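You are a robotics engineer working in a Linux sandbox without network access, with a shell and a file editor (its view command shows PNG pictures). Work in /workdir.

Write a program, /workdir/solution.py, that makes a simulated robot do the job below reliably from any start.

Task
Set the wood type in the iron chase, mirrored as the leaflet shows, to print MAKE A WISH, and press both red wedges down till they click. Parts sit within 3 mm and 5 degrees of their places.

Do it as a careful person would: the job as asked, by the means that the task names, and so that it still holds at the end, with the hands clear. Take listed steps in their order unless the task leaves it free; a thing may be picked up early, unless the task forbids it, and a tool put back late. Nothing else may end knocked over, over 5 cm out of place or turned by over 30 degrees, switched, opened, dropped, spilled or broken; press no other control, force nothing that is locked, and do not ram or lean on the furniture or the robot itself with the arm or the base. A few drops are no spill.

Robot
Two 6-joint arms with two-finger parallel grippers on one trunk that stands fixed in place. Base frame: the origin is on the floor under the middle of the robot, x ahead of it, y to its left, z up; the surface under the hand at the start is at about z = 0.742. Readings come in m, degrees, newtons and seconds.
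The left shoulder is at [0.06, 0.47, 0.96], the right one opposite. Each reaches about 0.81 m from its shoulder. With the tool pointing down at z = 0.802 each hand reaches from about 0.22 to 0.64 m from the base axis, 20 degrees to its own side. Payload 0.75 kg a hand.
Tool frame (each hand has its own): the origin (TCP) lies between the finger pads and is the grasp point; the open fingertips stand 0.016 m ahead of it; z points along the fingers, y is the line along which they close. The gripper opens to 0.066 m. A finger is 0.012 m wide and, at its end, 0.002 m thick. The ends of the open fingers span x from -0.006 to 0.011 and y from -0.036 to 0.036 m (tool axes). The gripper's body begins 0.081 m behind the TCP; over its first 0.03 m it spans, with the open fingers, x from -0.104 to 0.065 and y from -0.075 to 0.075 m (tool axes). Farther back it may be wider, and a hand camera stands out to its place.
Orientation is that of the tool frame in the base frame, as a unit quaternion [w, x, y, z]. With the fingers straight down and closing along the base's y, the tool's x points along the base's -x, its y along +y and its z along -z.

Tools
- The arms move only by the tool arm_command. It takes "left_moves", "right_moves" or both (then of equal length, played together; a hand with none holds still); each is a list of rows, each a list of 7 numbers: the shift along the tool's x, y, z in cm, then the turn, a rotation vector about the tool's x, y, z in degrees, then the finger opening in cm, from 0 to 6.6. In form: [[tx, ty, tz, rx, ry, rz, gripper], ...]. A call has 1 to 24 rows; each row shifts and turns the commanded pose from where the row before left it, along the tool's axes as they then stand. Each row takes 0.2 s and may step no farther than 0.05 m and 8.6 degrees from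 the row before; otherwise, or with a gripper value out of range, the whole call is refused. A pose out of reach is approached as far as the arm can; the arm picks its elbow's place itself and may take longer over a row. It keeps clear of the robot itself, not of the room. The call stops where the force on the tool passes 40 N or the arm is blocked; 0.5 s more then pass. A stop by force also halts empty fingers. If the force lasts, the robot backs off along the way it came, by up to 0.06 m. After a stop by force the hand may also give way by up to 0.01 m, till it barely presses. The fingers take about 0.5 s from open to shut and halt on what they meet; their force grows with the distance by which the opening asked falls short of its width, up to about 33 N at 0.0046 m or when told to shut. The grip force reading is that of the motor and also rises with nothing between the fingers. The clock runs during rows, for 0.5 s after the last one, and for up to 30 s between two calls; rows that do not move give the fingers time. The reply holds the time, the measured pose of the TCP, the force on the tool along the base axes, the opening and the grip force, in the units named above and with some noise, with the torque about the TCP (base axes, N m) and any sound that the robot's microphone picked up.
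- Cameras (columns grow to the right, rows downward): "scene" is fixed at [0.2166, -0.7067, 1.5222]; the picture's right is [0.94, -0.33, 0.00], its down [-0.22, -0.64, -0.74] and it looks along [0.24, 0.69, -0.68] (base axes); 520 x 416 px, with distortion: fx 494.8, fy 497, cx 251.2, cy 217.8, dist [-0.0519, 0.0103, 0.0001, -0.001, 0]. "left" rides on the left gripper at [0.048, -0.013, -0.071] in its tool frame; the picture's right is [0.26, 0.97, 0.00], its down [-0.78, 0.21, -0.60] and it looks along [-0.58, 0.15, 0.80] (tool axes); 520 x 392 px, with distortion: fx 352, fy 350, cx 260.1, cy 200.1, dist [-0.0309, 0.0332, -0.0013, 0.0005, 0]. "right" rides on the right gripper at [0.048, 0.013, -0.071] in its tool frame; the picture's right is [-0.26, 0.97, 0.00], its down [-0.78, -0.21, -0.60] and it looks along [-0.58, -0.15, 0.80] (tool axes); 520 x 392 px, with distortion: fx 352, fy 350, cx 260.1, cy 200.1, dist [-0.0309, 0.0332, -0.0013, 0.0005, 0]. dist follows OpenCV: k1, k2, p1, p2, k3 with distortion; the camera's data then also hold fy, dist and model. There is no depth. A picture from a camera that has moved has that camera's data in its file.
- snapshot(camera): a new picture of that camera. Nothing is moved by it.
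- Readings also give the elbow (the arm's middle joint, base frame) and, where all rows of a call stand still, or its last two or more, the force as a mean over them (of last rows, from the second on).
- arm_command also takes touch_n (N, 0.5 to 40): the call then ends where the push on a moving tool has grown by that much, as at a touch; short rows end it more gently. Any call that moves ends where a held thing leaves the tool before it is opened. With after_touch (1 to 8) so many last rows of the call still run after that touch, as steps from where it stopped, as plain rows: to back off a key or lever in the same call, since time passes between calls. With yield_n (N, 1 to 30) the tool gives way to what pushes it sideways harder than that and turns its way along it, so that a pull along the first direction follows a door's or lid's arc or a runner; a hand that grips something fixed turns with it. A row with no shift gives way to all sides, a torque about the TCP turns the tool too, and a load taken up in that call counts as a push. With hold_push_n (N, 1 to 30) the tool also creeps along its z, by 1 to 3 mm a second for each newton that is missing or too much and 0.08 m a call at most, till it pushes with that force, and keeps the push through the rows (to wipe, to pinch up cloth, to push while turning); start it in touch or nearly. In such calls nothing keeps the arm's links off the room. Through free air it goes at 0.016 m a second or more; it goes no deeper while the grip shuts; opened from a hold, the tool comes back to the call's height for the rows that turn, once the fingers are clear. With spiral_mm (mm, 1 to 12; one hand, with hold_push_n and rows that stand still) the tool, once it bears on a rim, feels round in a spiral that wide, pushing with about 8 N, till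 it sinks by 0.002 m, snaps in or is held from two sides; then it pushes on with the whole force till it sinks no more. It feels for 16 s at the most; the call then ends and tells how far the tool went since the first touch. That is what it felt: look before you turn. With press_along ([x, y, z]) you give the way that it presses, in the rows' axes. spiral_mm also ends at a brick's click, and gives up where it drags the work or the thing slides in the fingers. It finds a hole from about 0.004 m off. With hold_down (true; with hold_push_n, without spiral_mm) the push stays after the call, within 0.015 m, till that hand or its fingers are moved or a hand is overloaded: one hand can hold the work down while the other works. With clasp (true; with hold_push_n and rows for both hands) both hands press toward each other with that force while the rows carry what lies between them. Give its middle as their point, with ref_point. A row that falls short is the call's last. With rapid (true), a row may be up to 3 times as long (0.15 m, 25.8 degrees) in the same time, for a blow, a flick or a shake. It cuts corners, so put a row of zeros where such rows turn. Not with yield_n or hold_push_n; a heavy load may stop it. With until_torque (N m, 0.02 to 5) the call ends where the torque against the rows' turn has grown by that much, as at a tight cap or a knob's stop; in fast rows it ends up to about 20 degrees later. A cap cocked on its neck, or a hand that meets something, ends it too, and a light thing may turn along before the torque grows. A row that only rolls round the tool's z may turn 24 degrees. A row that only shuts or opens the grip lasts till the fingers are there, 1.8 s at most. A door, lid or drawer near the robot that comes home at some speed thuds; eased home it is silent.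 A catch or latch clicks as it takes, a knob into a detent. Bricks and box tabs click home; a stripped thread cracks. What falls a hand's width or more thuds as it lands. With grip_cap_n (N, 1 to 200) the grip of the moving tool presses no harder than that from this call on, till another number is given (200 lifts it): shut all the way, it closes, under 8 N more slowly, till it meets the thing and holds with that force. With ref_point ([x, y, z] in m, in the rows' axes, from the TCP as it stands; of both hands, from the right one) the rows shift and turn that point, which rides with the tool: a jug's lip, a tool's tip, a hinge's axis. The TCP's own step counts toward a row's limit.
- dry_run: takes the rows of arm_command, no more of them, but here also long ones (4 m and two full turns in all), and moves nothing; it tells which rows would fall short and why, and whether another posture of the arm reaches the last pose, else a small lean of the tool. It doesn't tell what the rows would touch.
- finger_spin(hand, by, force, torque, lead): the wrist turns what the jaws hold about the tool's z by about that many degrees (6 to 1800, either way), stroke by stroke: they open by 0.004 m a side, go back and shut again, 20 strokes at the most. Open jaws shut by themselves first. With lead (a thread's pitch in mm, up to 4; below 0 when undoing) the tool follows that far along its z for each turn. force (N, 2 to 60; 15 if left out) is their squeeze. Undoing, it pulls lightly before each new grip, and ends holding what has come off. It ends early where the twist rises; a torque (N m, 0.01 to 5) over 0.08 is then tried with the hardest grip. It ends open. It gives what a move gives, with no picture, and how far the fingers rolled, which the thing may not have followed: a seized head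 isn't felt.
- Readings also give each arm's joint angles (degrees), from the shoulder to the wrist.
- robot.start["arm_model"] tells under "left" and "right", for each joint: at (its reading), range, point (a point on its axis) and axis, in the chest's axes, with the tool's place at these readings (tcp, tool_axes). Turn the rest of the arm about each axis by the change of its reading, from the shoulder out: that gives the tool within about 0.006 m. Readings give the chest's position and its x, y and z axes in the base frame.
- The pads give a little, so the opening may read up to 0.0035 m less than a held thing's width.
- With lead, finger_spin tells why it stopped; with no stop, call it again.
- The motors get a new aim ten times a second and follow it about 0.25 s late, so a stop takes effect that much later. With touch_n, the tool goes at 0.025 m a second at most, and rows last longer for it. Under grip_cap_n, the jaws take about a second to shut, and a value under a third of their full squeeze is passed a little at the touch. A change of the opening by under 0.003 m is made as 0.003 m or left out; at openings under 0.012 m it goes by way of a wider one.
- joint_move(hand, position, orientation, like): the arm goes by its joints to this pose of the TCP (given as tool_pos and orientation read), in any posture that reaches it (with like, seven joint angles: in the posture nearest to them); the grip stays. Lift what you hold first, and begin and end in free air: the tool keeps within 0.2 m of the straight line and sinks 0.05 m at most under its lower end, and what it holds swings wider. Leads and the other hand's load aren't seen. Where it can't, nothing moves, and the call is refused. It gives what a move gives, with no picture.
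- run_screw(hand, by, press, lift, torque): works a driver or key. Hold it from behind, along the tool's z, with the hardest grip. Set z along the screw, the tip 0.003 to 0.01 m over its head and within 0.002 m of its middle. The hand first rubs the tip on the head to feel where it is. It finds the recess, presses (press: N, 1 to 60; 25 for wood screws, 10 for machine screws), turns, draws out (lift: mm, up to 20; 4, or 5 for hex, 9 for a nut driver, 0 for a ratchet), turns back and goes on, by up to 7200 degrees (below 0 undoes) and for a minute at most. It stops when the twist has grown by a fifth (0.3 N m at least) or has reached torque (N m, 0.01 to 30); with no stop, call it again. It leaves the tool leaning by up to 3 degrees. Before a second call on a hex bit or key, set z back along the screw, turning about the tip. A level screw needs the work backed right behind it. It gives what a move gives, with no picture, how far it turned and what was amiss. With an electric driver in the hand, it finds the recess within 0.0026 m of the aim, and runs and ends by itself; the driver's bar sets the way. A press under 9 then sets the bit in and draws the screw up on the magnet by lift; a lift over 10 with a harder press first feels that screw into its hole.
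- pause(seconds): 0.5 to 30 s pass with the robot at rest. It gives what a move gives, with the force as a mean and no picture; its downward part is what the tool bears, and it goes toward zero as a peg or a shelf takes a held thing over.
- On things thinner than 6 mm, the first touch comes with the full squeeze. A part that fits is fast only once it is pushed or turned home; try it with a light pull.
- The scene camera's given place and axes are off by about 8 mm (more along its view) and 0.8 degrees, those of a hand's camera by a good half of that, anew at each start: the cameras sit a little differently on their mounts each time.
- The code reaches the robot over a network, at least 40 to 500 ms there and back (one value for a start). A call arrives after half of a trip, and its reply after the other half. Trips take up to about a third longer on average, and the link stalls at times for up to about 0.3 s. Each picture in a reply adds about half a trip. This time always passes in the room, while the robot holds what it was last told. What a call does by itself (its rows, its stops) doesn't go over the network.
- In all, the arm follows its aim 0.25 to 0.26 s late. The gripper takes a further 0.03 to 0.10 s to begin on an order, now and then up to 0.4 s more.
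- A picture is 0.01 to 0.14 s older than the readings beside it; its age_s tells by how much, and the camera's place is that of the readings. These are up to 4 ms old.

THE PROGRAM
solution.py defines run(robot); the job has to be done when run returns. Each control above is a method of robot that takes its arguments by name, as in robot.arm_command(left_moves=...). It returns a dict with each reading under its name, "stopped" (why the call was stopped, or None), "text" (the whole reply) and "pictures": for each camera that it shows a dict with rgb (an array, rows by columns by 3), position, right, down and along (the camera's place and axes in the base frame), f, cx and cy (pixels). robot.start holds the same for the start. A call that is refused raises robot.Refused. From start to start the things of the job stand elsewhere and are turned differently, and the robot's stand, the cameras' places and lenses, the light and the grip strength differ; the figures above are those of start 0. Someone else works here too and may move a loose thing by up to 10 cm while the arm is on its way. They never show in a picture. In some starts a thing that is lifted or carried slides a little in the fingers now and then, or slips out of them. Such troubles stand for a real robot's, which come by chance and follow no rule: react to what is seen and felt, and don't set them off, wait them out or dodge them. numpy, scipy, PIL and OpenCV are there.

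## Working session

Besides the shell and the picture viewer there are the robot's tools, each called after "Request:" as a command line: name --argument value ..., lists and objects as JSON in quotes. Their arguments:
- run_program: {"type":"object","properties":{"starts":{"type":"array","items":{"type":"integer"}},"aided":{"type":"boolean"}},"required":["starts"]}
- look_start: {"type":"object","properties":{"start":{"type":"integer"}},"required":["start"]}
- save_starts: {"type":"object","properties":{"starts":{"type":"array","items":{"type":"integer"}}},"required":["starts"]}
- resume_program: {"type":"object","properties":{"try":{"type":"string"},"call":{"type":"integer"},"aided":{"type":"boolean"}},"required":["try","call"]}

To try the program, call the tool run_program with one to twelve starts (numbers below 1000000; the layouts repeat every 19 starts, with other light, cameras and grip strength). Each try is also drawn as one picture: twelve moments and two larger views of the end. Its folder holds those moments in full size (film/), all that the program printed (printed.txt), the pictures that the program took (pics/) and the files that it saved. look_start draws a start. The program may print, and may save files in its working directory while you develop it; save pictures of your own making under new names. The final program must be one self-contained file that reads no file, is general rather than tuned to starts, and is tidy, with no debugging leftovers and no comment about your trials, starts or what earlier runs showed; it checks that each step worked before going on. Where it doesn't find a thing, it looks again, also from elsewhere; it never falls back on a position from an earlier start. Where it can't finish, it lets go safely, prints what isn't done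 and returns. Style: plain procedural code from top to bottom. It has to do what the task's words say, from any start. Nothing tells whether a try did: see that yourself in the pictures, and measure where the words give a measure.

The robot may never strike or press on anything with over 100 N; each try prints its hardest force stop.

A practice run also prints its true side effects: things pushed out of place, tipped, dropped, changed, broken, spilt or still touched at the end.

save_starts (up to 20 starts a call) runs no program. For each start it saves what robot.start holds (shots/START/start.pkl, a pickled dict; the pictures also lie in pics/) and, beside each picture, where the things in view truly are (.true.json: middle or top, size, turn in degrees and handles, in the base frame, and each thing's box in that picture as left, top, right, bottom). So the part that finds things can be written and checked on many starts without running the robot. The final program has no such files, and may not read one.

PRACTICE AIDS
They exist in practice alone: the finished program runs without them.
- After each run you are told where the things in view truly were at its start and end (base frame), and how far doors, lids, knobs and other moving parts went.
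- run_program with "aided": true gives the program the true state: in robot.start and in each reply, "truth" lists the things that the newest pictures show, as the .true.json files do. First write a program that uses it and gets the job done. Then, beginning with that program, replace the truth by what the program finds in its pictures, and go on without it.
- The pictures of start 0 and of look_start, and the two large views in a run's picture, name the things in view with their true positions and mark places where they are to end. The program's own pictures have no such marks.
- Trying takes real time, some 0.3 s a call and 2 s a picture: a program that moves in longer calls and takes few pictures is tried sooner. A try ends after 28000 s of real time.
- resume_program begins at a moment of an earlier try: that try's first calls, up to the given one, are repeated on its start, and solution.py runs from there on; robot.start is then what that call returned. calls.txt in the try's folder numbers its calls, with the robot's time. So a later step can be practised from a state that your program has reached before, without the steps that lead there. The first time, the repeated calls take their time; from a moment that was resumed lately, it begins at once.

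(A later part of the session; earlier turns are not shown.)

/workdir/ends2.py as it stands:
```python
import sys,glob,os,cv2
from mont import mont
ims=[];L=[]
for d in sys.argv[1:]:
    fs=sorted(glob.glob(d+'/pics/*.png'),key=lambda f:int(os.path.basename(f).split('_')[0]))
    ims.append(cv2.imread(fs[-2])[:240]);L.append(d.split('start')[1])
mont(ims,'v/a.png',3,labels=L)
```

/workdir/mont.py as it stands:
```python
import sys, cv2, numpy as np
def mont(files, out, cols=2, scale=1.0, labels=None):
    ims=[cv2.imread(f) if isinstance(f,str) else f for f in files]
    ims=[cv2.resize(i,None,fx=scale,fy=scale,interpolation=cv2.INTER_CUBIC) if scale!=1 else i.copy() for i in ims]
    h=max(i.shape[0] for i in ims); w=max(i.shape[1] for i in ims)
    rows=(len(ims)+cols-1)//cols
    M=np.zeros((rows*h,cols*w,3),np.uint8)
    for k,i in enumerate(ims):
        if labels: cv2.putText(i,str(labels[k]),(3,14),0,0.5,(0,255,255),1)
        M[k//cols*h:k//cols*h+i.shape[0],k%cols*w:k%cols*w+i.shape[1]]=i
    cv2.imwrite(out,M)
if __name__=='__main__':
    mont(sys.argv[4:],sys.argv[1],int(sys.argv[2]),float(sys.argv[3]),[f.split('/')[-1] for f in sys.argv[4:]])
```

View /workdir/v/a.png

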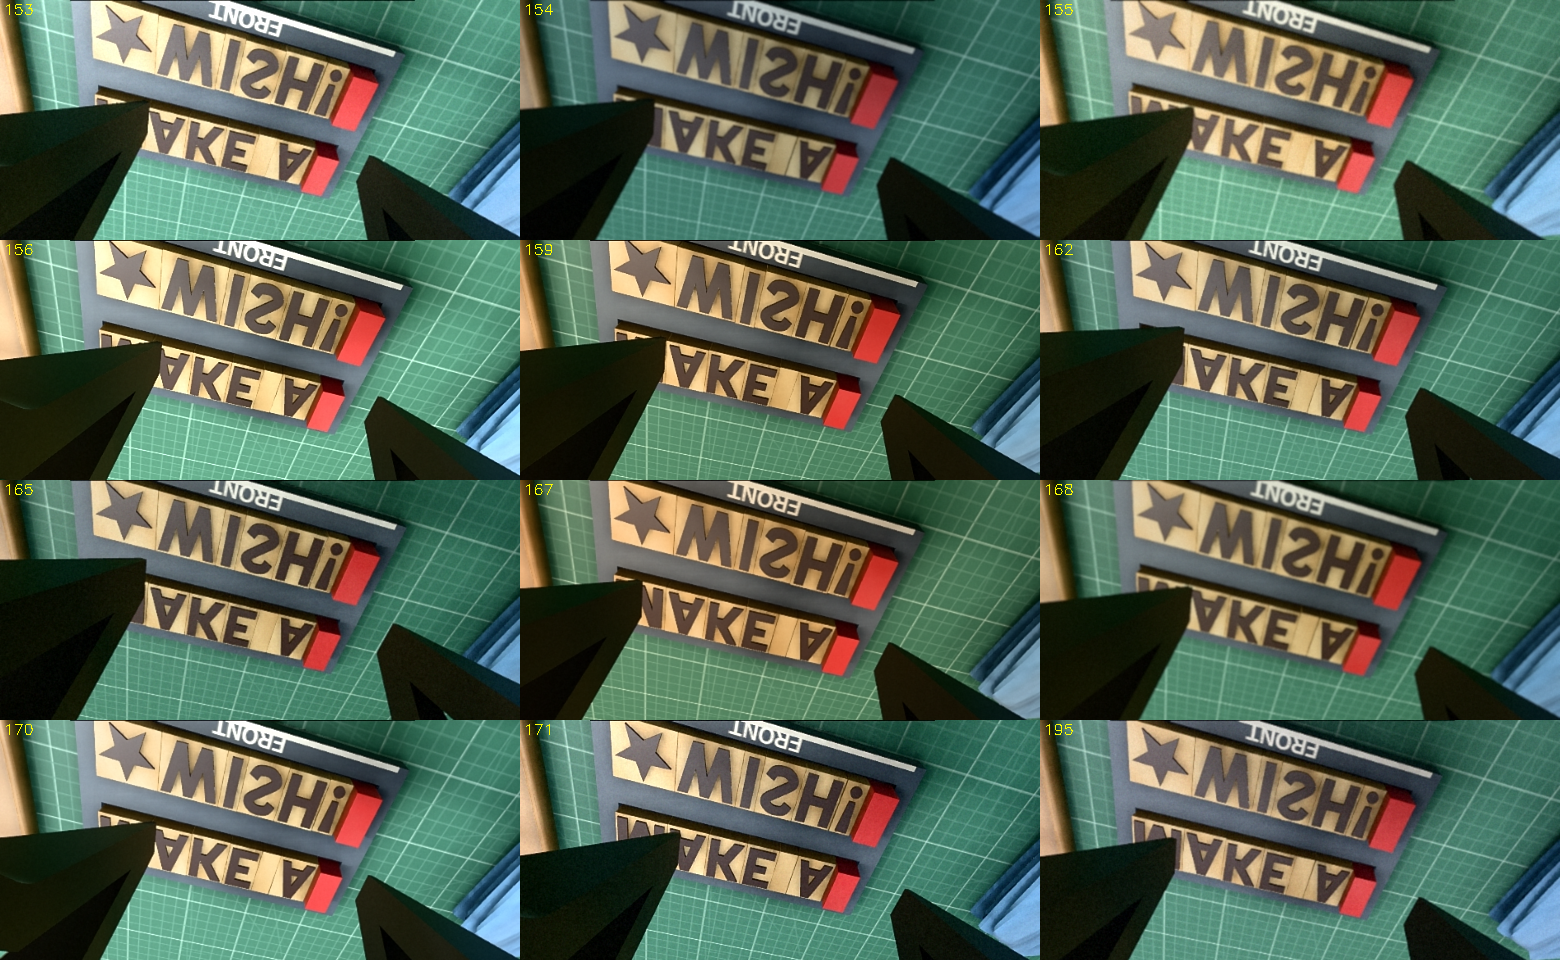

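View /workdir/runs/026_start159/film.png

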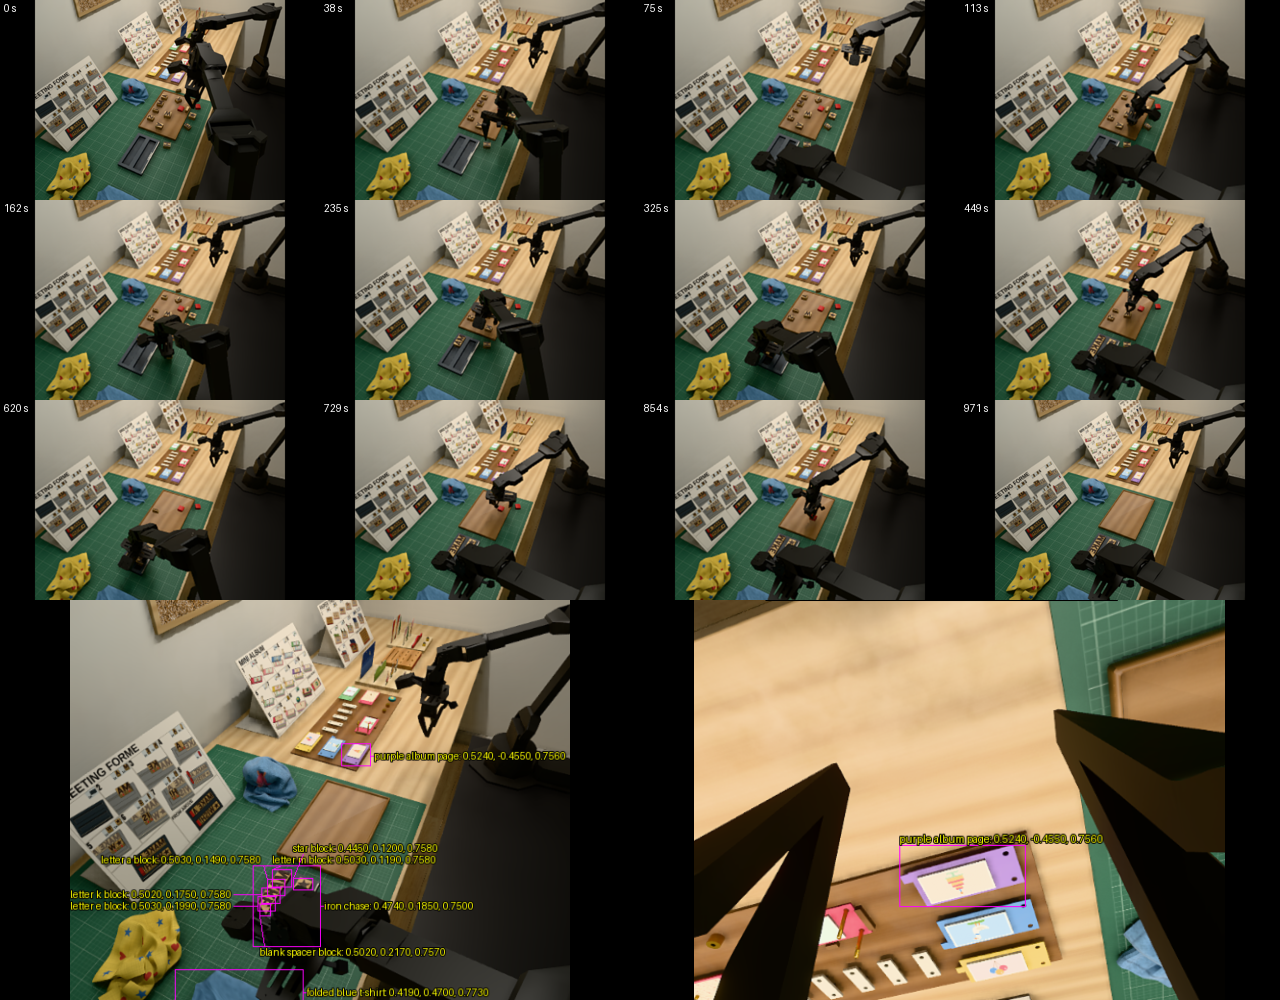

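Request:
run_program --starts '[158,160,161,163,164,166,169,31415,271828,500009,864210,4242]'

```text
start 158: the program ran to its end; ended at 979 s after 555 calls; force stops 0; side effects: none; picture: runs/027_start158/film.png
truly, at the start (base frame, m): letter m block middle [0.469, -0.096, 0.764], turned -85.0 degrees; letter a block middle [0.404, 0.059, 0.764], turned 91.0 degrees; letter k block middle [0.369, -0.259, 0.754], turned -68.0 degrees; letter e block middle [0.392, -0.064, 0.764], turned -15.0 degrees; blank spacer block middle [0.336, -0.159, 0.763], turned 168.0 degrees; letter a block middle [0.469, -0.158, 0.764], turned -85.0 degrees; star block middle [0.273, -0.086, 0.754], turned -153.0 degrees; letter w block middle [0.25, -0.166, 0.754], turned -155.0 degrees; letter i block middle [0.435, -0.259, 0.754], turned -26.0 degrees; letter s block middle [0.469, 0.028, 0.764], turned -91.0 degrees; letter h block middle [0.331, 0.05, 0.764], turned 169.0 degrees; exclamation mark block middle [0.469, -0.034, 0.764], turned 92.0 degrees; red wedge middle [0.327, -0.048, 0.76], turned 36.0 degrees; red wedge middle [0.316, -0.254, 0.75], turned -175.0 degrees; type tray middle [0.404, -0.065, 0.75], turned -90.0 degrees; iron chase middle [0.424, 0.235, 0.75], turned -90.0 degrees
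truly, at the end (base frame, m): letter m block middle [0.453, 0.169, 0.758], turned -90.0 degrees; letter a block middle [0.453, 0.199, 0.758], turned -90.0 degrees; letter k block middle [0.453, 0.225, 0.758], turned -90.0 degrees; letter e block middle [0.453, 0.249, 0.758], turned -90.0 degrees; blank spacer block middle [0.453, 0.267, 0.757], turned -90.0 degrees; letter a block middle [0.453, 0.287, 0.758], turned -90.0 degrees; star block middle [0.396, 0.17, 0.758], turned -90.0 degrees; letter w block middle [0.396, 0.207, 0.758], turned -90.0 degrees; letter i block middle [0.396, 0.231, 0.758], turned -90.0 degrees; letter s block middle [0.396, 0.249, 0.758], turned -90.0 degrees; letter h block middle [0.396, 0.274, 0.758], turned -90.0 degrees; exclamation mark block middle [0.396, 0.293, 0.758], turned -90.0 degrees; red wedge middle [0.453, 0.309, 0.761], turned 89.0 degrees; red wedge middle [0.396, 0.309, 0.761], turned 90.0 degrees; folded blue t-shirt middle [0.369, 0.52, 0.773], turned -89.0 degrees; purple album page middle [0.474, -0.405, 0.756], turned -90.0 degrees

start 160: the program ran to its end; ended at 1010 s after 500 calls; force stops 0; side effects: none; picture: runs/027_start160/film.png
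truly, at the start (base frame, m): letter m block middle [0.519, -0.046, 0.764], turned -85.0 degrees; letter a block middle [0.454, 0.109, 0.764], turned 91.0 degrees; letter k block middle [0.318, -0.04, 0.754], turned 55.0 degrees; letter e block middle [0.389, 0.047, 0.764], turned 93.0 degrees; blank spacer block middle [0.397, -0.084, 0.763], turned -15.0 degrees; letter a block middle [0.519, -0.108, 0.764], turned -85.0 degrees; star block middle [0.471, -0.212, 0.754], turned -160.0 degrees; letter w block middle [0.316, 0.027, 0.754], turned -143.0 degrees; letter i block middle [0.447, 0.051, 0.764], turned 107.0 degrees; letter s block middle [0.519, 0.078, 0.764], turned -91.0 degrees; letter h block middle [0.376, 0.107, 0.764], turned 123.0 degrees; exclamation mark block middle [0.519, 0.016, 0.764], turned 92.0 degrees; red wedge middle [0.439, -0.088, 0.76], turned -136.0 degrees; red wedge middle [0.394, -0.148, 0.76], turned 160.0 degrees; type tray middle [0.454, -0.015, 0.75], turned -90.0 degrees; purple album page middle [0.524, -0.355, 0.756], turned -90.0 degrees
truly, at the end (base frame, m): letter m block middle [0.502, 0.219, 0.758], turned -90.0 degrees; letter a block middle [0.502, 0.249, 0.758], turned -90.0 degrees; letter k block middle [0.502, 0.275, 0.758], turned -90.0 degrees; letter e block middle [0.502, 0.299, 0.758], turned -90.0 degrees; blank spacer block middle [0.502, 0.317, 0.757], turned -90.0 degrees; letter a block middle [0.502, 0.337, 0.758], turned -90.0 degrees; star block middle [0.445, 0.22, 0.758], turned -90.0 degrees; letter w block middle [0.445, 0.257, 0.758], turned -90.0 degrees; letter i block middle [0.445, 0.281, 0.758], turned 90.0 degrees; letter s block middle [0.445, 0.299, 0.758], turned -90.0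 degrees; letter h block middle [0.445, 0.324, 0.758], turned -90.0 degrees; exclamation mark block middle [0.445, 0.344, 0.758], turned -89.0 degrees; red wedge middle [0.502, 0.359, 0.761], turned 90.0 degrees; red wedge middle [0.445, 0.359, 0.761], turned -90.0 degrees; iron chase middle [0.474, 0.285, 0.75], turned -90.0 degrees; purple album page middle [0.524, -0.355, 0.756], turned -90.0 degrees

start 161: the program ran to its end; ended at 1037 s after 533 calls; force stops 0; side effects: none; picture: runs/027_start161/film.png
truly, at the start (base frame, m): letter m block middle [0.519, -0.096, 0.764], turned -85.0 degrees; letter a block middle [0.454, 0.059, 0.764], turned 91.0 degrees; letter k block middle [0.293, -0.147, 0.754], turned -169.0 degrees; letter e block middle [0.375, -0.041, 0.764], turned 71.0 degrees; blank spacer block middle [0.297, -0.037, 0.753], turned 56.0 degrees; letter a block middle [0.519, -0.158, 0.764], turned -85.0 degrees; star block middle [0.389, -0.127, 0.764], turned -86.0 degrees; letter w block middle [0.463, -0.051, 0.764], turned -82.0 degrees; letter i block middle [0.454, -0.127, 0.764], turned -95.0 degrees; letter s block middle [0.519, 0.028, 0.764], turned -91.0 degrees; letter h block middle [0.337, 0.112, 0.754], turned 128.0 degrees; exclamation mark block middle [0.519, -0.034, 0.764], turned 92.0 degrees; red wedge middle [0.463, -0.168, 0.76], turned 151.0 degrees; red wedge middle [0.401, -0.25, 0.75], turned -111.0 degrees; iron chase middle [0.474, 0.235, 0.75], turned -90.0 degrees; type tray middle [0.454, -0.065, 0.75], turned -90.0 degrees
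truly, at the end (base frame, m): letter m block middle [0.503, 0.169, 0.758], turned -90.0 degrees; letter a block middle [0.503, 0.199, 0.758], turned -90.0 degrees; letter k block middle [0.503, 0.225, 0.758], turned -90.0 degrees; letter e block middle [0.503, 0.249, 0.758], turned -90.0 degrees; blank spacer block middle [0.502, 0.267, 0.757], turned 90.0 degrees; letter a block middle [0.503, 0.287, 0.758], turned -90.0 degrees; star block middle [0.446, 0.17, 0.758], turned -90.0 degrees; letter w block middle [0.446, 0.207, 0.758], turned -90.0 degrees; letter i block middle [0.446, 0.231, 0.758], turned -90.0 degrees; letter s block middle [0.446, 0.249, 0.758], turned -90.0 degrees; letter h block middle [0.446, 0.274, 0.758], turned 90.0 degrees; exclamation mark block middle [0.445, 0.294, 0.758], turned -90.0 degrees; red wedge middle [0.502, 0.309, 0.761], turned -90.0 degrees; red wedge middle [0.445, 0.309, 0.761], turned -90.0 degrees; folded blue t-shirt middle [0.419, 0.52, 0.773], turned -89.0 degrees; purple album page middle [0.524, -0.405, 0.756], turned -90.0 degrees

start 163: the program ran to its end; ended at 996 s after 524 calls; force stops 0; side effects: none; picture: runs/027_start163/film.png
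truly, at the start (base frame, m): letter m block middle [0.519, -0.046, 0.764], turned -85.0 degrees; letter a block middle [0.454, 0.109, 0.764], turned 91.0 degrees; letter k block middle [0.415, -0.032, 0.764], turned 167.0 degrees; letter e block middle [0.49, -0.198, 0.754], turned -4.0 degrees; blank spacer block middle [0.373, -0.026, 0.763], turned 23.0 degrees; letter a block middle [0.519, -0.108, 0.764], turned -85.0 degrees; star block middle [0.389, 0.058, 0.764], turned 4.0 degrees; letter w block middle [0.313, -0.109, 0.754], turned -67.0 degrees; letter i block middle [0.462, -0.011, 0.764], turned -153.0 degrees; letter s block middle [0.519, 0.078, 0.764], turned -91.0 degrees; letter h block middle [0.344, 0.183, 0.754], turned -55.0 degrees; exclamation mark block middle [0.519, 0.016, 0.764], turned 92.0 degrees; red wedge middle [0.449, -0.206, 0.75], turned -70.0 degrees; red wedge middle [0.323, 0.011, 0.75], turned -22.0 degrees; type tray middle [0.454, -0.015, 0.75], turned -90.0 degrees; purple album page middle [0.524, -0.355, 0.756], turned -90.0 degrees
truly, at the end (base frame, m): letter m block middle [0.503, 0.219, 0.758], turned -90.0 degrees; letter a block middle [0.503, 0.249, 0.758], turned -90.0 degrees; letter k block middle [0.503, 0.276, 0.758], turned -90.0 degrees; letter e block middle [0.502, 0.3, 0.758], turned -90.0 degrees; blank spacer block middle [0.502, 0.317, 0.757], turned -90.0 degrees; letter a block middle [0.502, 0.338, 0.758], turned -91.0 degrees; star block middle [0.446, 0.22, 0.758], turned -90.0 degrees; letter w block middle [0.446, 0.257, 0.758], turned -90.0 degrees; letter i block middle [0.446, 0.282, 0.758], turned -90.0 degrees; letter s block middle [0.445, 0.3, 0.758], turned -90.0 degrees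; letter h block middle [0.445, 0.324, 0.758], turned -90.0 degrees; exclamation mark block middle [0.445, 0.344, 0.758], turned -90.0 degrees; red wedge middle [0.445, 0.36, 0.761], turned -89.0 degrees; red wedge middle [0.502, 0.36, 0.761], turned 90.0 degrees; folded blue t-shirt middle [0.419, 0.57, 0.773], turned -89.0 degrees; iron chase middle [0.474, 0.285, 0.75], turned -90.0 degrees

start 164: the program ran to its end; ended at 970 s after 546 calls; force stops 0; side effects: none; picture: runs/027_start164/film.png
truly, at the start (base frame, m): letter m block middle [0.519, -0.096, 0.764], turned -85.0 degrees; letter a block middle [0.454, 0.059, 0.764], turned 91.0 degrees; letter k block middle [0.341, -0.256, 0.754], turned -172.0 degrees; letter e block middle [0.383, -0.063, 0.764], turned -79.0 degrees; blank spacer block middle [0.313, -0.001, 0.753], turned -119.0 degrees; letter a block middle [0.519, -0.158, 0.764], turned -85.0 degrees; star block middle [0.453, -0.177, 0.764], turned 111.0 degrees; letter w block middle [0.464, -0.034, 0.764], turned -122.0 degrees; letter i block middle [0.299, -0.088, 0.754], turned 45.0 degrees; letter s block middle [0.519, 0.028, 0.764], turned -91.0 degrees; letter h block middle [0.341, 0.136, 0.754], turned 173.0 degrees; exclamation mark block middle [0.519, -0.034, 0.764], turned 92.0 degrees; red wedge middle [0.39, -0.204, 0.76], turned 69.0 degrees; red wedge middle [0.326, -0.154, 0.75], turned -130.0 degrees; type tray middle [0.454, -0.065, 0.75], turned -90.0 degrees; iron chase middle [0.474, 0.235, 0.75], turned -90.0 degrees
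truly, at the end (base frame, m): letter m block middle [0.503, 0.169, 0.758], turned -90.0 degrees; letter a block middle [0.503, 0.199, 0.758], turned -90.0 degrees; letter k block middle [0.503, 0.225, 0.758], turned -90.0 degrees; letter e block middle [0.503, 0.249, 0.758], turned -90.0 degrees; blank spacer block middle [0.503, 0.267, 0.757], turned -90.0 degrees; letter a block middle [0.503, 0.287, 0.758], turned -90.0 degrees; star block middle [0.446, 0.17, 0.758], turned -90.0 degrees; letter w block middle [0.446, 0.207, 0.758], turned -90.0 degrees; letter i block middle [0.446, 0.231, 0.758], turned 90.0 degrees; letter s block middle [0.446, 0.249, 0.758], turned -90.0 degrees; letter h block middle [0.446, 0.274, 0.758], turned 90.0 degrees; exclamation mark block middle [0.446, 0.294, 0.758], turned -90.0 degrees; red wedge middle [0.503, 0.309, 0.761], turned -90.0 degrees; red wedge middle [0.446, 0.309, 0.761], turned -90.0 degrees; folded blue t-shirt middle [0.419, 0.52, 0.773], turned -89.0 degrees; purple album page middle [0.524, -0.405, 0.756], turned -90.0 degrees

start 166: the program ran to its end; ended at 997 s after 565 calls; force stops 0; side effects: none; picture: runs/027_start166/film.png
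truly, at the start (base frame, m): letter m block middle [0.519, -0.096, 0.764], turned -85.0 degrees; letter a block middle [0.454, 0.059, 0.764], turned 91.0 degrees; letter k block middle [0.318, -0.238, 0.754], turned -87.0 degrees; letter e block middle [0.292, -0.087, 0.754], turned 169.0 degrees; blank spacer block middle [0.389, -0.007, 0.763], turned 21.0 degrees; letter a block middle [0.519, -0.158, 0.764], turned -85.0 degrees; star block middle [0.419, -0.165, 0.764], turned -174.0 degrees; letter w block middle [0.424, -0.253, 0.754], turned 157.0 degrees; letter i block middle [0.364, -0.257, 0.754], turned 158.0 degrees; letter s block middle [0.519, 0.028, 0.764], turned -91.0 degrees; letter h block middle [0.389, 0.059, 0.764], turned -90.0 degrees; exclamation mark block middle [0.519, -0.034, 0.764], turned 92.0 degrees; red wedge middle [0.325, 0.005, 0.75], turned 13.0 degrees; red wedge middle [0.441, -0.045, 0.76], turned 138.0 degrees; type tray middle [0.454, -0.065, 0.75], turned -90.0 degrees; iron chase middle [0.474, 0.235, 0.75], turned -90.0 degrees
truly, at the end (base frame, m): letter m block middle [0.503, 0.169, 0.758], turned -90.0 degrees; letter a block middle [0.503, 0.199, 0.758], turned -90.0 degrees; letter k block middle [0.502, 0.225, 0.758], turned -90.0 degrees; letter e block middle [0.503, 0.249, 0.758], turned -90.0 degrees; blank spacer block middle [0.502, 0.267, 0.757], turned -90.0 degrees; letter a block middle [0.503, 0.287, 0.758], turned -90.0 degrees; star block middle [0.446, 0.17, 0.758], turned -90.0 degrees; letter w block middle [0.446, 0.207, 0.758], turned -90.0 degrees; letter i block middle [0.446, 0.231, 0.758], turned -90.0 degrees; letter s block middle [0.446, 0.249, 0.758], turned -90.0 degrees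; letter h block middle [0.446, 0.274, 0.758], turned 90.0 degrees; exclamation mark block middle [0.445, 0.293, 0.758], turned -90.0 degrees; red wedge middle [0.502, 0.309, 0.761], turned -90.0 degrees; red wedge middle [0.445, 0.309, 0.761], turned -90.0 degrees; folded blue t-shirt middle [0.419, 0.52, 0.773], turned -89.0 degrees; purple album page middle [0.524, -0.405, 0.756], turned -90.0 degrees

start 169: the program ran to its end; ended at 925 s after 506 calls; force stops 0; side effects: none; picture: runs/027_start169/film.png
truly, at the start (base frame, m): letter m block middle [0.519, -0.046, 0.764], turned -85.0 degrees; letter a block middle [0.454, 0.109, 0.764], turned 91.0 degrees; letter k block middle [0.436, -0.06, 0.764], turned -89.0 degrees; letter e block middle [0.461, -0.21, 0.754], turned -22.0 degrees; blank spacer block middle [0.454, 0.047, 0.763], turned -93.0 degrees; letter a block middle [0.519, -0.108, 0.764], turned -85.0 degrees; star block middle [0.401, 0.041, 0.764], turned -169.0 degrees; letter w block middle [0.306, 0.035, 0.754], turned -133.0 degrees; letter i block middle [0.335, -0.1, 0.754], turned -150.0 degrees; letter s block middle [0.519, 0.078, 0.764], turned -91.0 degrees; letter h block middle [0.375, 0.119, 0.764], turned 34.0 degrees; exclamation mark block middle [0.519, 0.016, 0.764], turned 92.0 degrees; red wedge middle [0.444, -0.017, 0.76], turned 0.0 degrees; red wedge middle [0.435, -0.147, 0.76], turned 166.0 degrees; iron chase middle [0.474, 0.285, 0.75], turned -90.0 degrees; type tray middle [0.454, -0.015, 0.75], turned -90.0 degrees
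truly, at the end (base frame, m): letter m block middle [0.502, 0.219, 0.758], turned -90.0 degrees; letter a block middle [0.502, 0.249, 0.758], turned -90.0 degrees; letter k block middle [0.502, 0.275, 0.758], turned -90.0 degrees; letter e block middle [0.502, 0.299, 0.758], turned -90.0 degrees; blank spacer block middle [0.503, 0.317, 0.757], turned -90.0 degrees; letter a block middle [0.502, 0.337, 0.758], turned -90.0 degrees; star block middle [0.445, 0.22, 0.758], turned -90.0 degrees; letter w block middle [0.445, 0.257, 0.758], turned -90.0 degrees; letter i block middle [0.445, 0.281, 0.758], turned 90.0 degrees; letter s block middle [0.445, 0.299, 0.758], turned -90.0 degrees; letter h block middle [0.446, 0.324, 0.758], turned 90.0 degrees; exclamation mark block middle [0.445, 0.343, 0.758], turned -90.0 degrees; red wedge middle [0.502, 0.359, 0.761], turned -90.0 degrees; red wedge middle [0.445, 0.359, 0.761], turned -90.0 degrees; folded blue t-shirt middle [0.419, 0.57, 0.773], turned -89.0 degrees; iron chase middle [0.474, 0.285, 0.75], turned -90.0 degrees

start 31415: the program ran to its end; ended at 880 s after 531 calls; force stops 0; side effects: none; picture: runs/027_start31415/film.png
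truly, at the start (base frame, m): letter m block middle [0.519, -0.046, 0.764], turned -85.0 degrees; letter a block middle [0.454, 0.109, 0.764], turned 91.0 degrees; letter k block middle [0.318, -0.04, 0.754], turned 55.0 degrees; letter e block middle [0.389, 0.047, 0.764], turned 93.0 degrees; blank spacer block middle [0.397, -0.084, 0.763], turned -15.0 degrees; letter a block middle [0.519, -0.108, 0.764], turned -85.0 degrees; star block middle [0.471, -0.212, 0.754], turned -160.0 degrees; letter w block middle [0.316, 0.027, 0.754], turned -143.0 degrees; letter i block middle [0.447, 0.051, 0.764], turned 107.0 degrees; letter s block middle [0.519, 0.078, 0.764], turned -91.0 degrees; letter h block middle [0.376, 0.107, 0.764], turned 123.0 degrees; exclamation mark block middle [0.519, 0.016, 0.764], turned 92.0 degrees; red wedge middle [0.439, -0.088, 0.76], turned -136.0 degrees; red wedge middle [0.394, -0.148, 0.76], turned 160.0 degrees; iron chase middle [0.474, 0.285, 0.75], turned -90.0 degrees; type tray middle [0.454, -0.015, 0.75], turned -90.0 degrees
truly, at the end (base frame, m): letter m block middle [0.502, 0.219, 0.758], turned -90.0 degrees; letter a block middle [0.503, 0.249, 0.758], turned -90.0 degrees; letter k block middle [0.503, 0.275, 0.758], turned -90.0 degrees; letter e block middle [0.503, 0.299, 0.758], turned -90.0 degrees; blank spacer block middle [0.503, 0.317, 0.757], turned -90.0 degrees; letter a block middle [0.503, 0.337, 0.758], turned -90.0 degrees; star block middle [0.446, 0.22, 0.758], turned -90.0 degrees; letter w block middle [0.446, 0.257, 0.758], turned -90.0 degrees; letter i block middle [0.446, 0.281, 0.758], turned 90.0 degrees; letter s block middle [0.446, 0.299, 0.758], turned -90.0 degrees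; letter h block middle [0.446, 0.324, 0.758], turned -90.0 degrees; exclamation mark block middle [0.446, 0.343, 0.758], turned -89.0 degrees; red wedge middle [0.503, 0.359, 0.761], turned 90.0 degrees; red wedge middle [0.446, 0.359, 0.761], turned -90.0 degrees; iron chase middle [0.474, 0.285, 0.75], turned -90.0 degrees; purple album page middle [0.524, -0.355, 0.756], turned -90.0 degrees

start 271828: the program ran to its end; ended at 1163 s after 566 calls; force stops 0; side effects: none; picture: runs/027_start271828/film.png
truly, at the start (base frame, m): letter m block middle [0.519, -0.096, 0.764], turned -85.0 degrees; letter a block middle [0.454, 0.059, 0.764], turned 91.0 degrees; letter k block middle [0.318, -0.238, 0.754], turned -87.0 degrees; letter e block middle [0.292, -0.087, 0.754], turned 169.0 degrees; blank spacer block middle [0.389, -0.007, 0.763], turned 21.0 degrees; letter a block middle [0.519, -0.158, 0.764], turned -85.0 degrees; star block middle [0.419, -0.165, 0.764], turned -174.0 degrees; letter w block middle [0.424, -0.253, 0.754], turned 157.0 degrees; letter i block middle [0.364, -0.257, 0.754], turned 158.0 degrees; letter s block middle [0.519, 0.028, 0.764], turned -91.0 degrees; letter h block middle [0.389, 0.059, 0.764], turned -90.0 degrees; exclamation mark block middle [0.519, -0.034, 0.764], turned 92.0 degrees; red wedge middle [0.325, 0.005, 0.75], turned 13.0 degrees; red wedge middle [0.441, -0.045, 0.76], turned 138.0 degrees; iron chase middle [0.474, 0.235, 0.75], turned -90.0 degrees; type tray middle [0.454, -0.065, 0.75], turned -90.0 degrees
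truly, at the end (base frame, m): letter m block middle [0.503, 0.169, 0.758], turned -90.0 degrees; letter a block middle [0.503, 0.199, 0.758], turned -90.0 degrees; letter k block middle [0.503, 0.225, 0.758], turned -90.0 degrees; letter e block middle [0.503, 0.249, 0.758], turned -90.0 degrees; blank spacer block middle [0.503, 0.267, 0.757], turned -90.0 degrees; letter a block middle [0.503, 0.287, 0.758], turned -91.0 degrees; star block middle [0.445, 0.17, 0.758], turned -90.0 degrees; letter w block middle [0.446, 0.207, 0.758], turned -90.0 degrees; letter i block middle [0.446, 0.231, 0.758], turned -90.0 degrees; letter s block middle [0.446, 0.249, 0.758], turned -90.0 degrees; letter h block middle [0.446, 0.274, 0.758], turned 90.0 degrees; exclamation mark block middle [0.446, 0.293, 0.758], turned -90.0 degrees; red wedge middle [0.503, 0.309, 0.761], turned -91.0 degrees; red wedge middle [0.446, 0.309, 0.761], turned -90.0 degrees; folded blue t-shirt middle [0.419, 0.52, 0.773], turned -89.0 degrees; folded blue t-shirt middle [0.429, 0.524, 0.752], turned -91.0 degrees

start 500009: the program ran to its end; ended at 1265 s after 605 calls; force stops 0; side effects: none; picture: runs/027_start500009/film.png
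truly, at the start (base frame, m): letter m block middle [0.569, -0.146, 0.764], turned -85.0 degrees; letter a block middle [0.504, 0.009, 0.764], turned 91.0 degrees; letter k block middle [0.488, -0.105, 0.764], turned -127.0 degrees; letter e block middle [0.36, -0.246, 0.754], turned -83.0 degrees; blank spacer block middle [0.359, -0.084, 0.753], turned -20.0 degrees; letter a block middle [0.569, -0.208, 0.764], turned -85.0 degrees; star block middle [0.498, -0.312, 0.754], turned -14.0 degrees; letter w block middle [0.374, -0.146, 0.754], turned 131.0 degrees; letter i block middle [0.43, -0.053, 0.764], turned 72.0 degrees; letter s block middle [0.569, -0.022, 0.764], turned -91.0 degrees; letter h block middle [0.374, 0.015, 0.754], turned 27.0 degrees; exclamation mark block middle [0.569, -0.084, 0.764], turned 92.0 degrees; red wedge middle [0.451, -0.162, 0.76], turned 85.0 degrees; red wedge middle [0.515, -0.19, 0.76], turned -58.0 degrees; iron chase middle [0.524, 0.185, 0.75], turned -90.0 degrees; type tray middle [0.504, -0.115, 0.75], turned -90.0 degrees
truly, at the end (base frame, m): letter m block middle [0.554, 0.118, 0.758], turned -90.0 degrees; letter a block middle [0.554, 0.236, 0.758], turned -90.0 degrees; letter k block middle [0.554, 0.175, 0.758], turned -90.0 degrees; letter e block middle [0.554, 0.199, 0.758], turned -90.0 degrees; blank spacer block middle [0.554, 0.216, 0.757], turned -90.0 degrees; letter a block middle [0.554, 0.148, 0.758], turned -90.0 degrees; star block middle [0.497, 0.119, 0.758], turned -90.0 degrees; letter w block middle [0.497, 0.156, 0.758], turned -90.0 degrees; letter i block middle [0.497, 0.18, 0.758], turned 90.0 degrees; letter s block middle [0.497, 0.198, 0.758], turned -90.0 degrees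; letter h block middle [0.497, 0.223, 0.758], turned -90.0 degrees; exclamation mark block middle [0.497, 0.243, 0.758], turned -90.0 degrees; red wedge middle [0.554, 0.258, 0.761], turned -90.0 degrees; red wedge middle [0.497, 0.258, 0.761], turned 90.0 degrees; folded blue t-shirt middle [0.469, 0.47, 0.773], turned -89.0 degrees; purple album page middle [0.574, -0.455, 0.756], turned -90.0 degrees

start 864210: the program ran to its end; ended at 1024 s after 597 calls; force stops 0; side effects: none; picture: runs/027_start864210/film.png
truly, at the start (base frame, m): letter m block middle [0.519, -0.096, 0.764], turned -85.0 degrees; letter a block middle [0.454, 0.059, 0.764], turned 91.0 degrees; letter k block middle [0.318, -0.238, 0.754], turned -87.0 degrees; letter e block middle [0.292, -0.087, 0.754], turned 169.0 degrees; blank spacer block middle [0.389, -0.007, 0.763], turned 21.0 degrees; letter a block middle [0.519, -0.158, 0.764], turned -85.0 degrees; star block middle [0.419, -0.165, 0.764], turned -174.0 degrees; letter w block middle [0.424, -0.253, 0.754], turned 157.0 degrees; letter i block middle [0.364, -0.257, 0.754], turned 158.0 degrees; letter s block middle [0.519, 0.028, 0.764], turned -91.0 degrees; letter h block middle [0.389, 0.059, 0.764], turned -90.0 degrees; exclamation mark block middle [0.519, -0.034, 0.764], turned 92.0 degrees; red wedge middle [0.325, 0.005, 0.75], turned 13.0 degrees; red wedge middle [0.441, -0.045, 0.76], turned 138.0 degrees; type tray middle [0.454, -0.065, 0.75], turned -90.0 degrees; iron chase middle [0.474, 0.235, 0.75], turned -90.0 degrees
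truly, at the end (base frame, m): letter m block middle [0.503, 0.169, 0.758], turned -90.0 degrees; letter a block middle [0.503, 0.199, 0.758], turned -90.0 degrees; letter k block middle [0.503, 0.225, 0.758], turned -90.0 degrees; letter e block middle [0.503, 0.249, 0.758], turned -90.0 degrees; blank spacer block middle [0.503, 0.267, 0.757], turned -90.0 degrees; letter a block middle [0.503, 0.287, 0.758], turned -90.0 degrees; star block middle [0.446, 0.17, 0.758], turned -90.0 degrees; letter w block middle [0.446, 0.207, 0.758], turned -90.0 degrees; letter i block middle [0.446, 0.231, 0.758], turned -90.0 degrees; letter s block middle [0.446, 0.249, 0.758], turned -90.0 degrees; letter h block middle [0.446, 0.274, 0.758], turned 90.0 degrees; exclamation mark block middle [0.446, 0.293, 0.758], turned -90.0 degrees; red wedge middle [0.503, 0.309, 0.761], turned -90.0 degrees; red wedge middle [0.446, 0.309, 0.761], turned -90.0 degrees; folded blue t-shirt middle [0.419, 0.52, 0.773], turned -89.0 degrees; folded blue t-shirt middle [0.429, 0.524, 0.752], turned -91.0 degrees

start 4242: the program ran to its end; ended at 1001 s after 537 calls; force stops 0; side effects: none; picture: runs/027_start4242/film.png
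truly, at the start (base frame, m): letter m block middle [0.569, -0.146, 0.764], turned -85.0 degrees; letter a block middle [0.504, 0.009, 0.764], turned 91.0 degrees; letter k block middle [0.488, -0.105, 0.764], turned -127.0 degrees; letter e block middle [0.36, -0.246, 0.754], turned -83.0 degrees; blank spacer block middle [0.359, -0.084, 0.753], turned -20.0 degrees; letter a block middle [0.569, -0.208, 0.764], turned -85.0 degrees; star block middle [0.498, -0.312, 0.754], turned -14.0 degrees; letter w block middle [0.374, -0.146, 0.754], turned 131.0 degrees; letter i block middle [0.43, -0.053, 0.764], turned 72.0 degrees; letter s block middle [0.569, -0.022, 0.764], turned -91.0 degrees; letter h block middle [0.374, 0.015, 0.754], turned 28.0 degrees; exclamation mark block middle [0.569, -0.084, 0.764], turned 92.0 degrees; red wedge middle [0.451, -0.161, 0.76], turned 85.0 degrees; red wedge middle [0.515, -0.19, 0.76], turned -58.0 degrees; type tray middle [0.504, -0.115, 0.75], turned -90.0 degrees; iron chase middle [0.524, 0.185, 0.75], turned -90.0 degrees
truly, at the end (base frame, m): letter m block middle [0.552, 0.119, 0.758], turned -90.0 degrees; letter a block middle [0.553, 0.238, 0.758], turned -90.0 degrees; letter k block middle [0.553, 0.176, 0.758], turned -90.0 degrees; letter e block middle [0.553, 0.2, 0.758], turned -90.0 degrees; blank spacer block middle [0.553, 0.217, 0.757], turned -90.0 degrees; letter a block middle [0.553, 0.149, 0.758], turned -90.0 degrees; star block middle [0.495, 0.121, 0.758], turned -90.0 degrees; letter w block middle [0.495, 0.157, 0.758], turned -90.0 degrees; letter i block middle [0.496, 0.182, 0.758], turned 90.0 degrees; letter s block middle [0.496, 0.2, 0.758], turned -90.0 degrees; letter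 h block middle [0.496, 0.224, 0.758], turned -90.0 degrees; exclamation mark block middle [0.496, 0.244, 0.758], turned -90.0 degrees; red wedge middle [0.552, 0.26, 0.761], turned -89.0 degrees; folded blue t-shirt middle [0.469, 0.471, 0.773], turned -89.0 degrees; purple album page middle [0.574, -0.455, 0.756], turned -90.0 degrees; iron chase middle [0.524, 0.185, 0.75], turned -90.0 degrees
```

```bash
cd /workdir && python3 ends2.py runs/027_start*; wc -c runs/027_*/printed.txt | tail -1; cmp solution.py final_026.py && cmp solution.py runs/027_start4242/solution.py && echo same; grep -n "open(\|pickle\|truth\|print(" solution.py; grep -n "#" solution.py | grep -iv "^.*# -----" | cut -c1-170; sed -n 1,30p solution.py
```

```text
0 total
same
1280:            print('While looking around:', trouble)
1646:            print('Trying again, as', trouble)
1680:            print('While pressing a wedge:', trouble)
1707:                print('While withdrawing:', trouble)
1724:            print(f'Not sure: the part "{SLOTS[slot][0]}" is not seen to sit in its place')
1726:            print('Not done: a wedge has not clicked')
1728:        print(f'Not done: {trouble}; still to be set:', ', '.join(kinds_to_set(scene)) or 'nothing')
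19:MAT = 0.742                     # height of the cutting mat
104:# Joints: waist, shoulder (from upright), elbow (from straight), forearm roll, wrist pitch, wrist roll.
107:# A joint rests short of its aim (degrees): it sags and rubs with the hand's lever about it (per m).
111:MOTORS = [0, 1, 3, 4, 5, 6]                                 # their places in the readings
113:FINGERTIP = 0.016                                           # ahead of the TCP
333:    step = -0.33 * SAG * joint_axes(arm, arm['q'])[1][2]        # each joint by its lever, for about 3 N
514:# Outlines run counter-clockwise, holes clockwise.
538:LIGHT, TINT, CREASE = range(3)              # an edge is a drop in lightness, in tint, or any change of lightness
542:ROW_END = 0.0823                            # from the chase's middle to a channel's end
731:ACROSS = np.arange(-12, 12.1, 0.5)          # pixels
924:UNSEEN = 2.0                                # the rank of a known part that the pictures do not show
953:            part['pose'] = part['pose'] @ turn('z', 180)        # head and foot look alike: the lesser turn
968:CLUTTER = MAT + 0.068                       # assumed height of whatever lies beyond the work place
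969:CRUISE = MAT + 0.027                        # longer ways allow for a part that has been moved unseen
970:STAND = np.array([(x, y, 0.843) for x in (-0.1, 0.191) for y in (-0.6, 0.6)])      # the plate under the arms
971:TIP = np.array([2.5 * MM, 0, FINGERTIP])    # the middle between the fingertips, in the tool's axes
1056:HANDOVER = np.array([0.32, 0.02])           # where both hands reach best
1145:    ways = [UPRIGHT] if kind == 'S' else twins(kind)        # an S is not stood on its head
1186:# Position, yaw, pitch and roll of views that cover each arm's side and turn all of its joints.
1199:SIGHT_LINE = np.array([-0.35, 0, 0.937])    # a line of sight that the fingers leave free, in the tool's axes
"""Sets MAKE A WISH in wood type in the iron chase and locks both rows with the red wedges.

1. Each arm tours its side. The grid of the cutting mat calibrates it, and the same pictures show the chase, the
   tray and the parts, which are found by fitting their outlines.
2. Slot by slot, the part is brought to the left hand (by way of free spots, where it has to change hands or be
   turned), lowered into its channel, slid home and looked at.
3. Each wedge is set behind its row and pressed until it clicks. Then everything is looked over.

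Poses are 4 x 4 matrices in metres, in the frame of the mat's grid.
"""
import functools
import re

import cv2
import numpy as np
from scipy.spatial.transform import Rotation

MM = 0.001
MAT = 0.742                     # height of the cutting mat
UP = np.array([0.0, 0.0, 1.0])
DOWN = np.diag([-1.0, 1.0, -1.0, 1.0])


class Trouble(Exception):
    """A step did not work out."""


# ---------------------------------------------------------------- poses

def shift(x, y, z):
```

View /workdir/v/a.png

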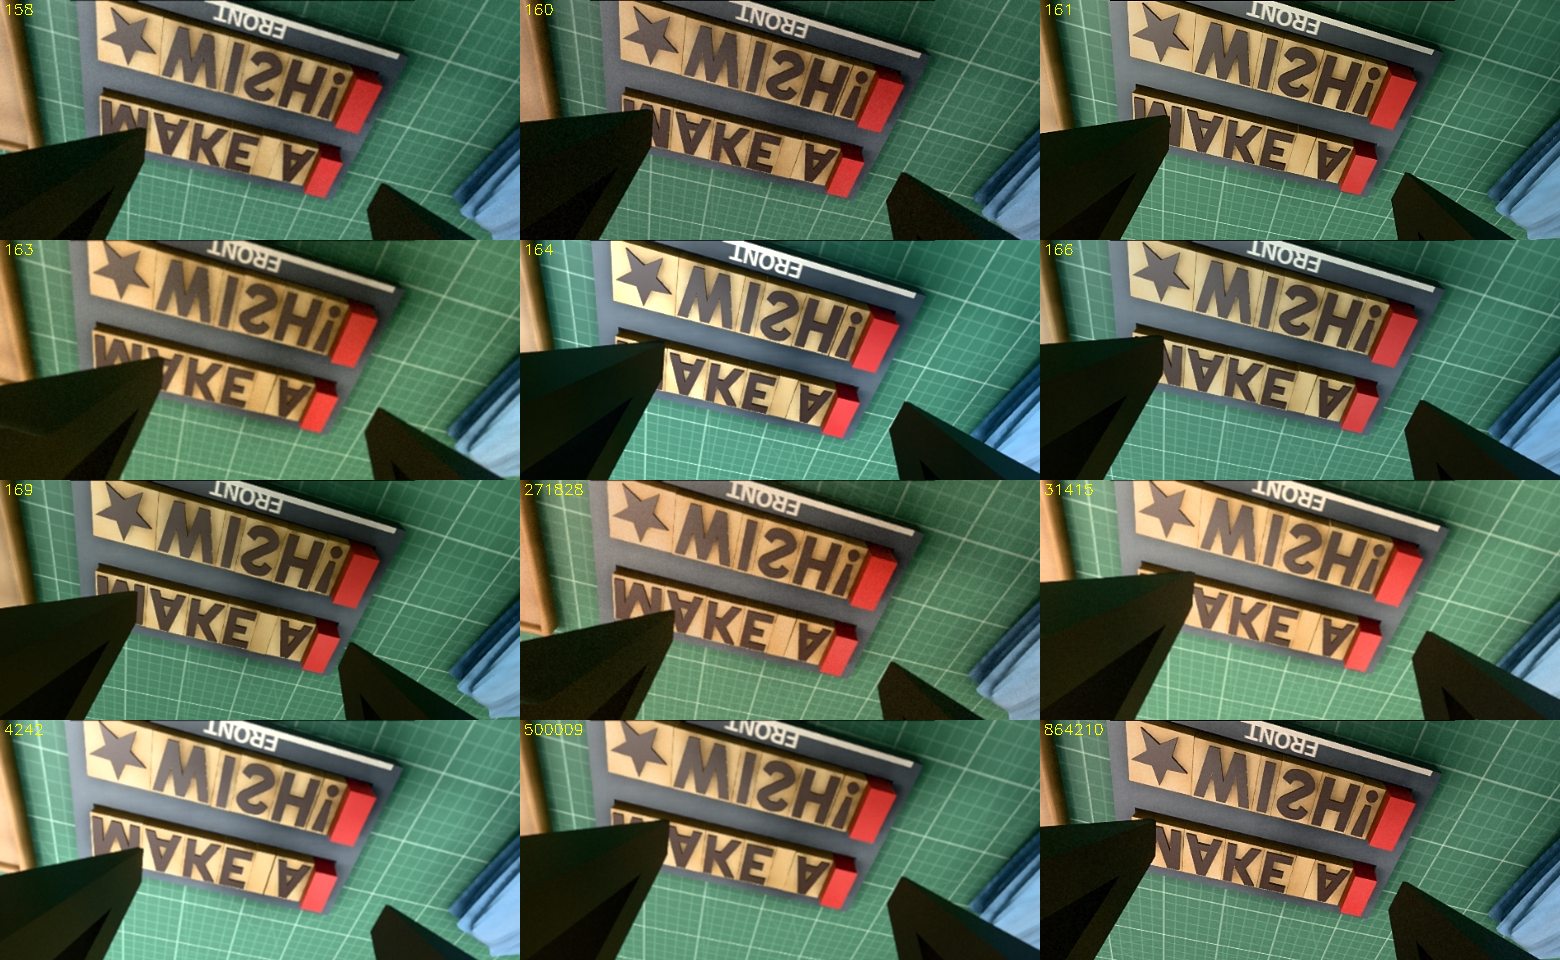

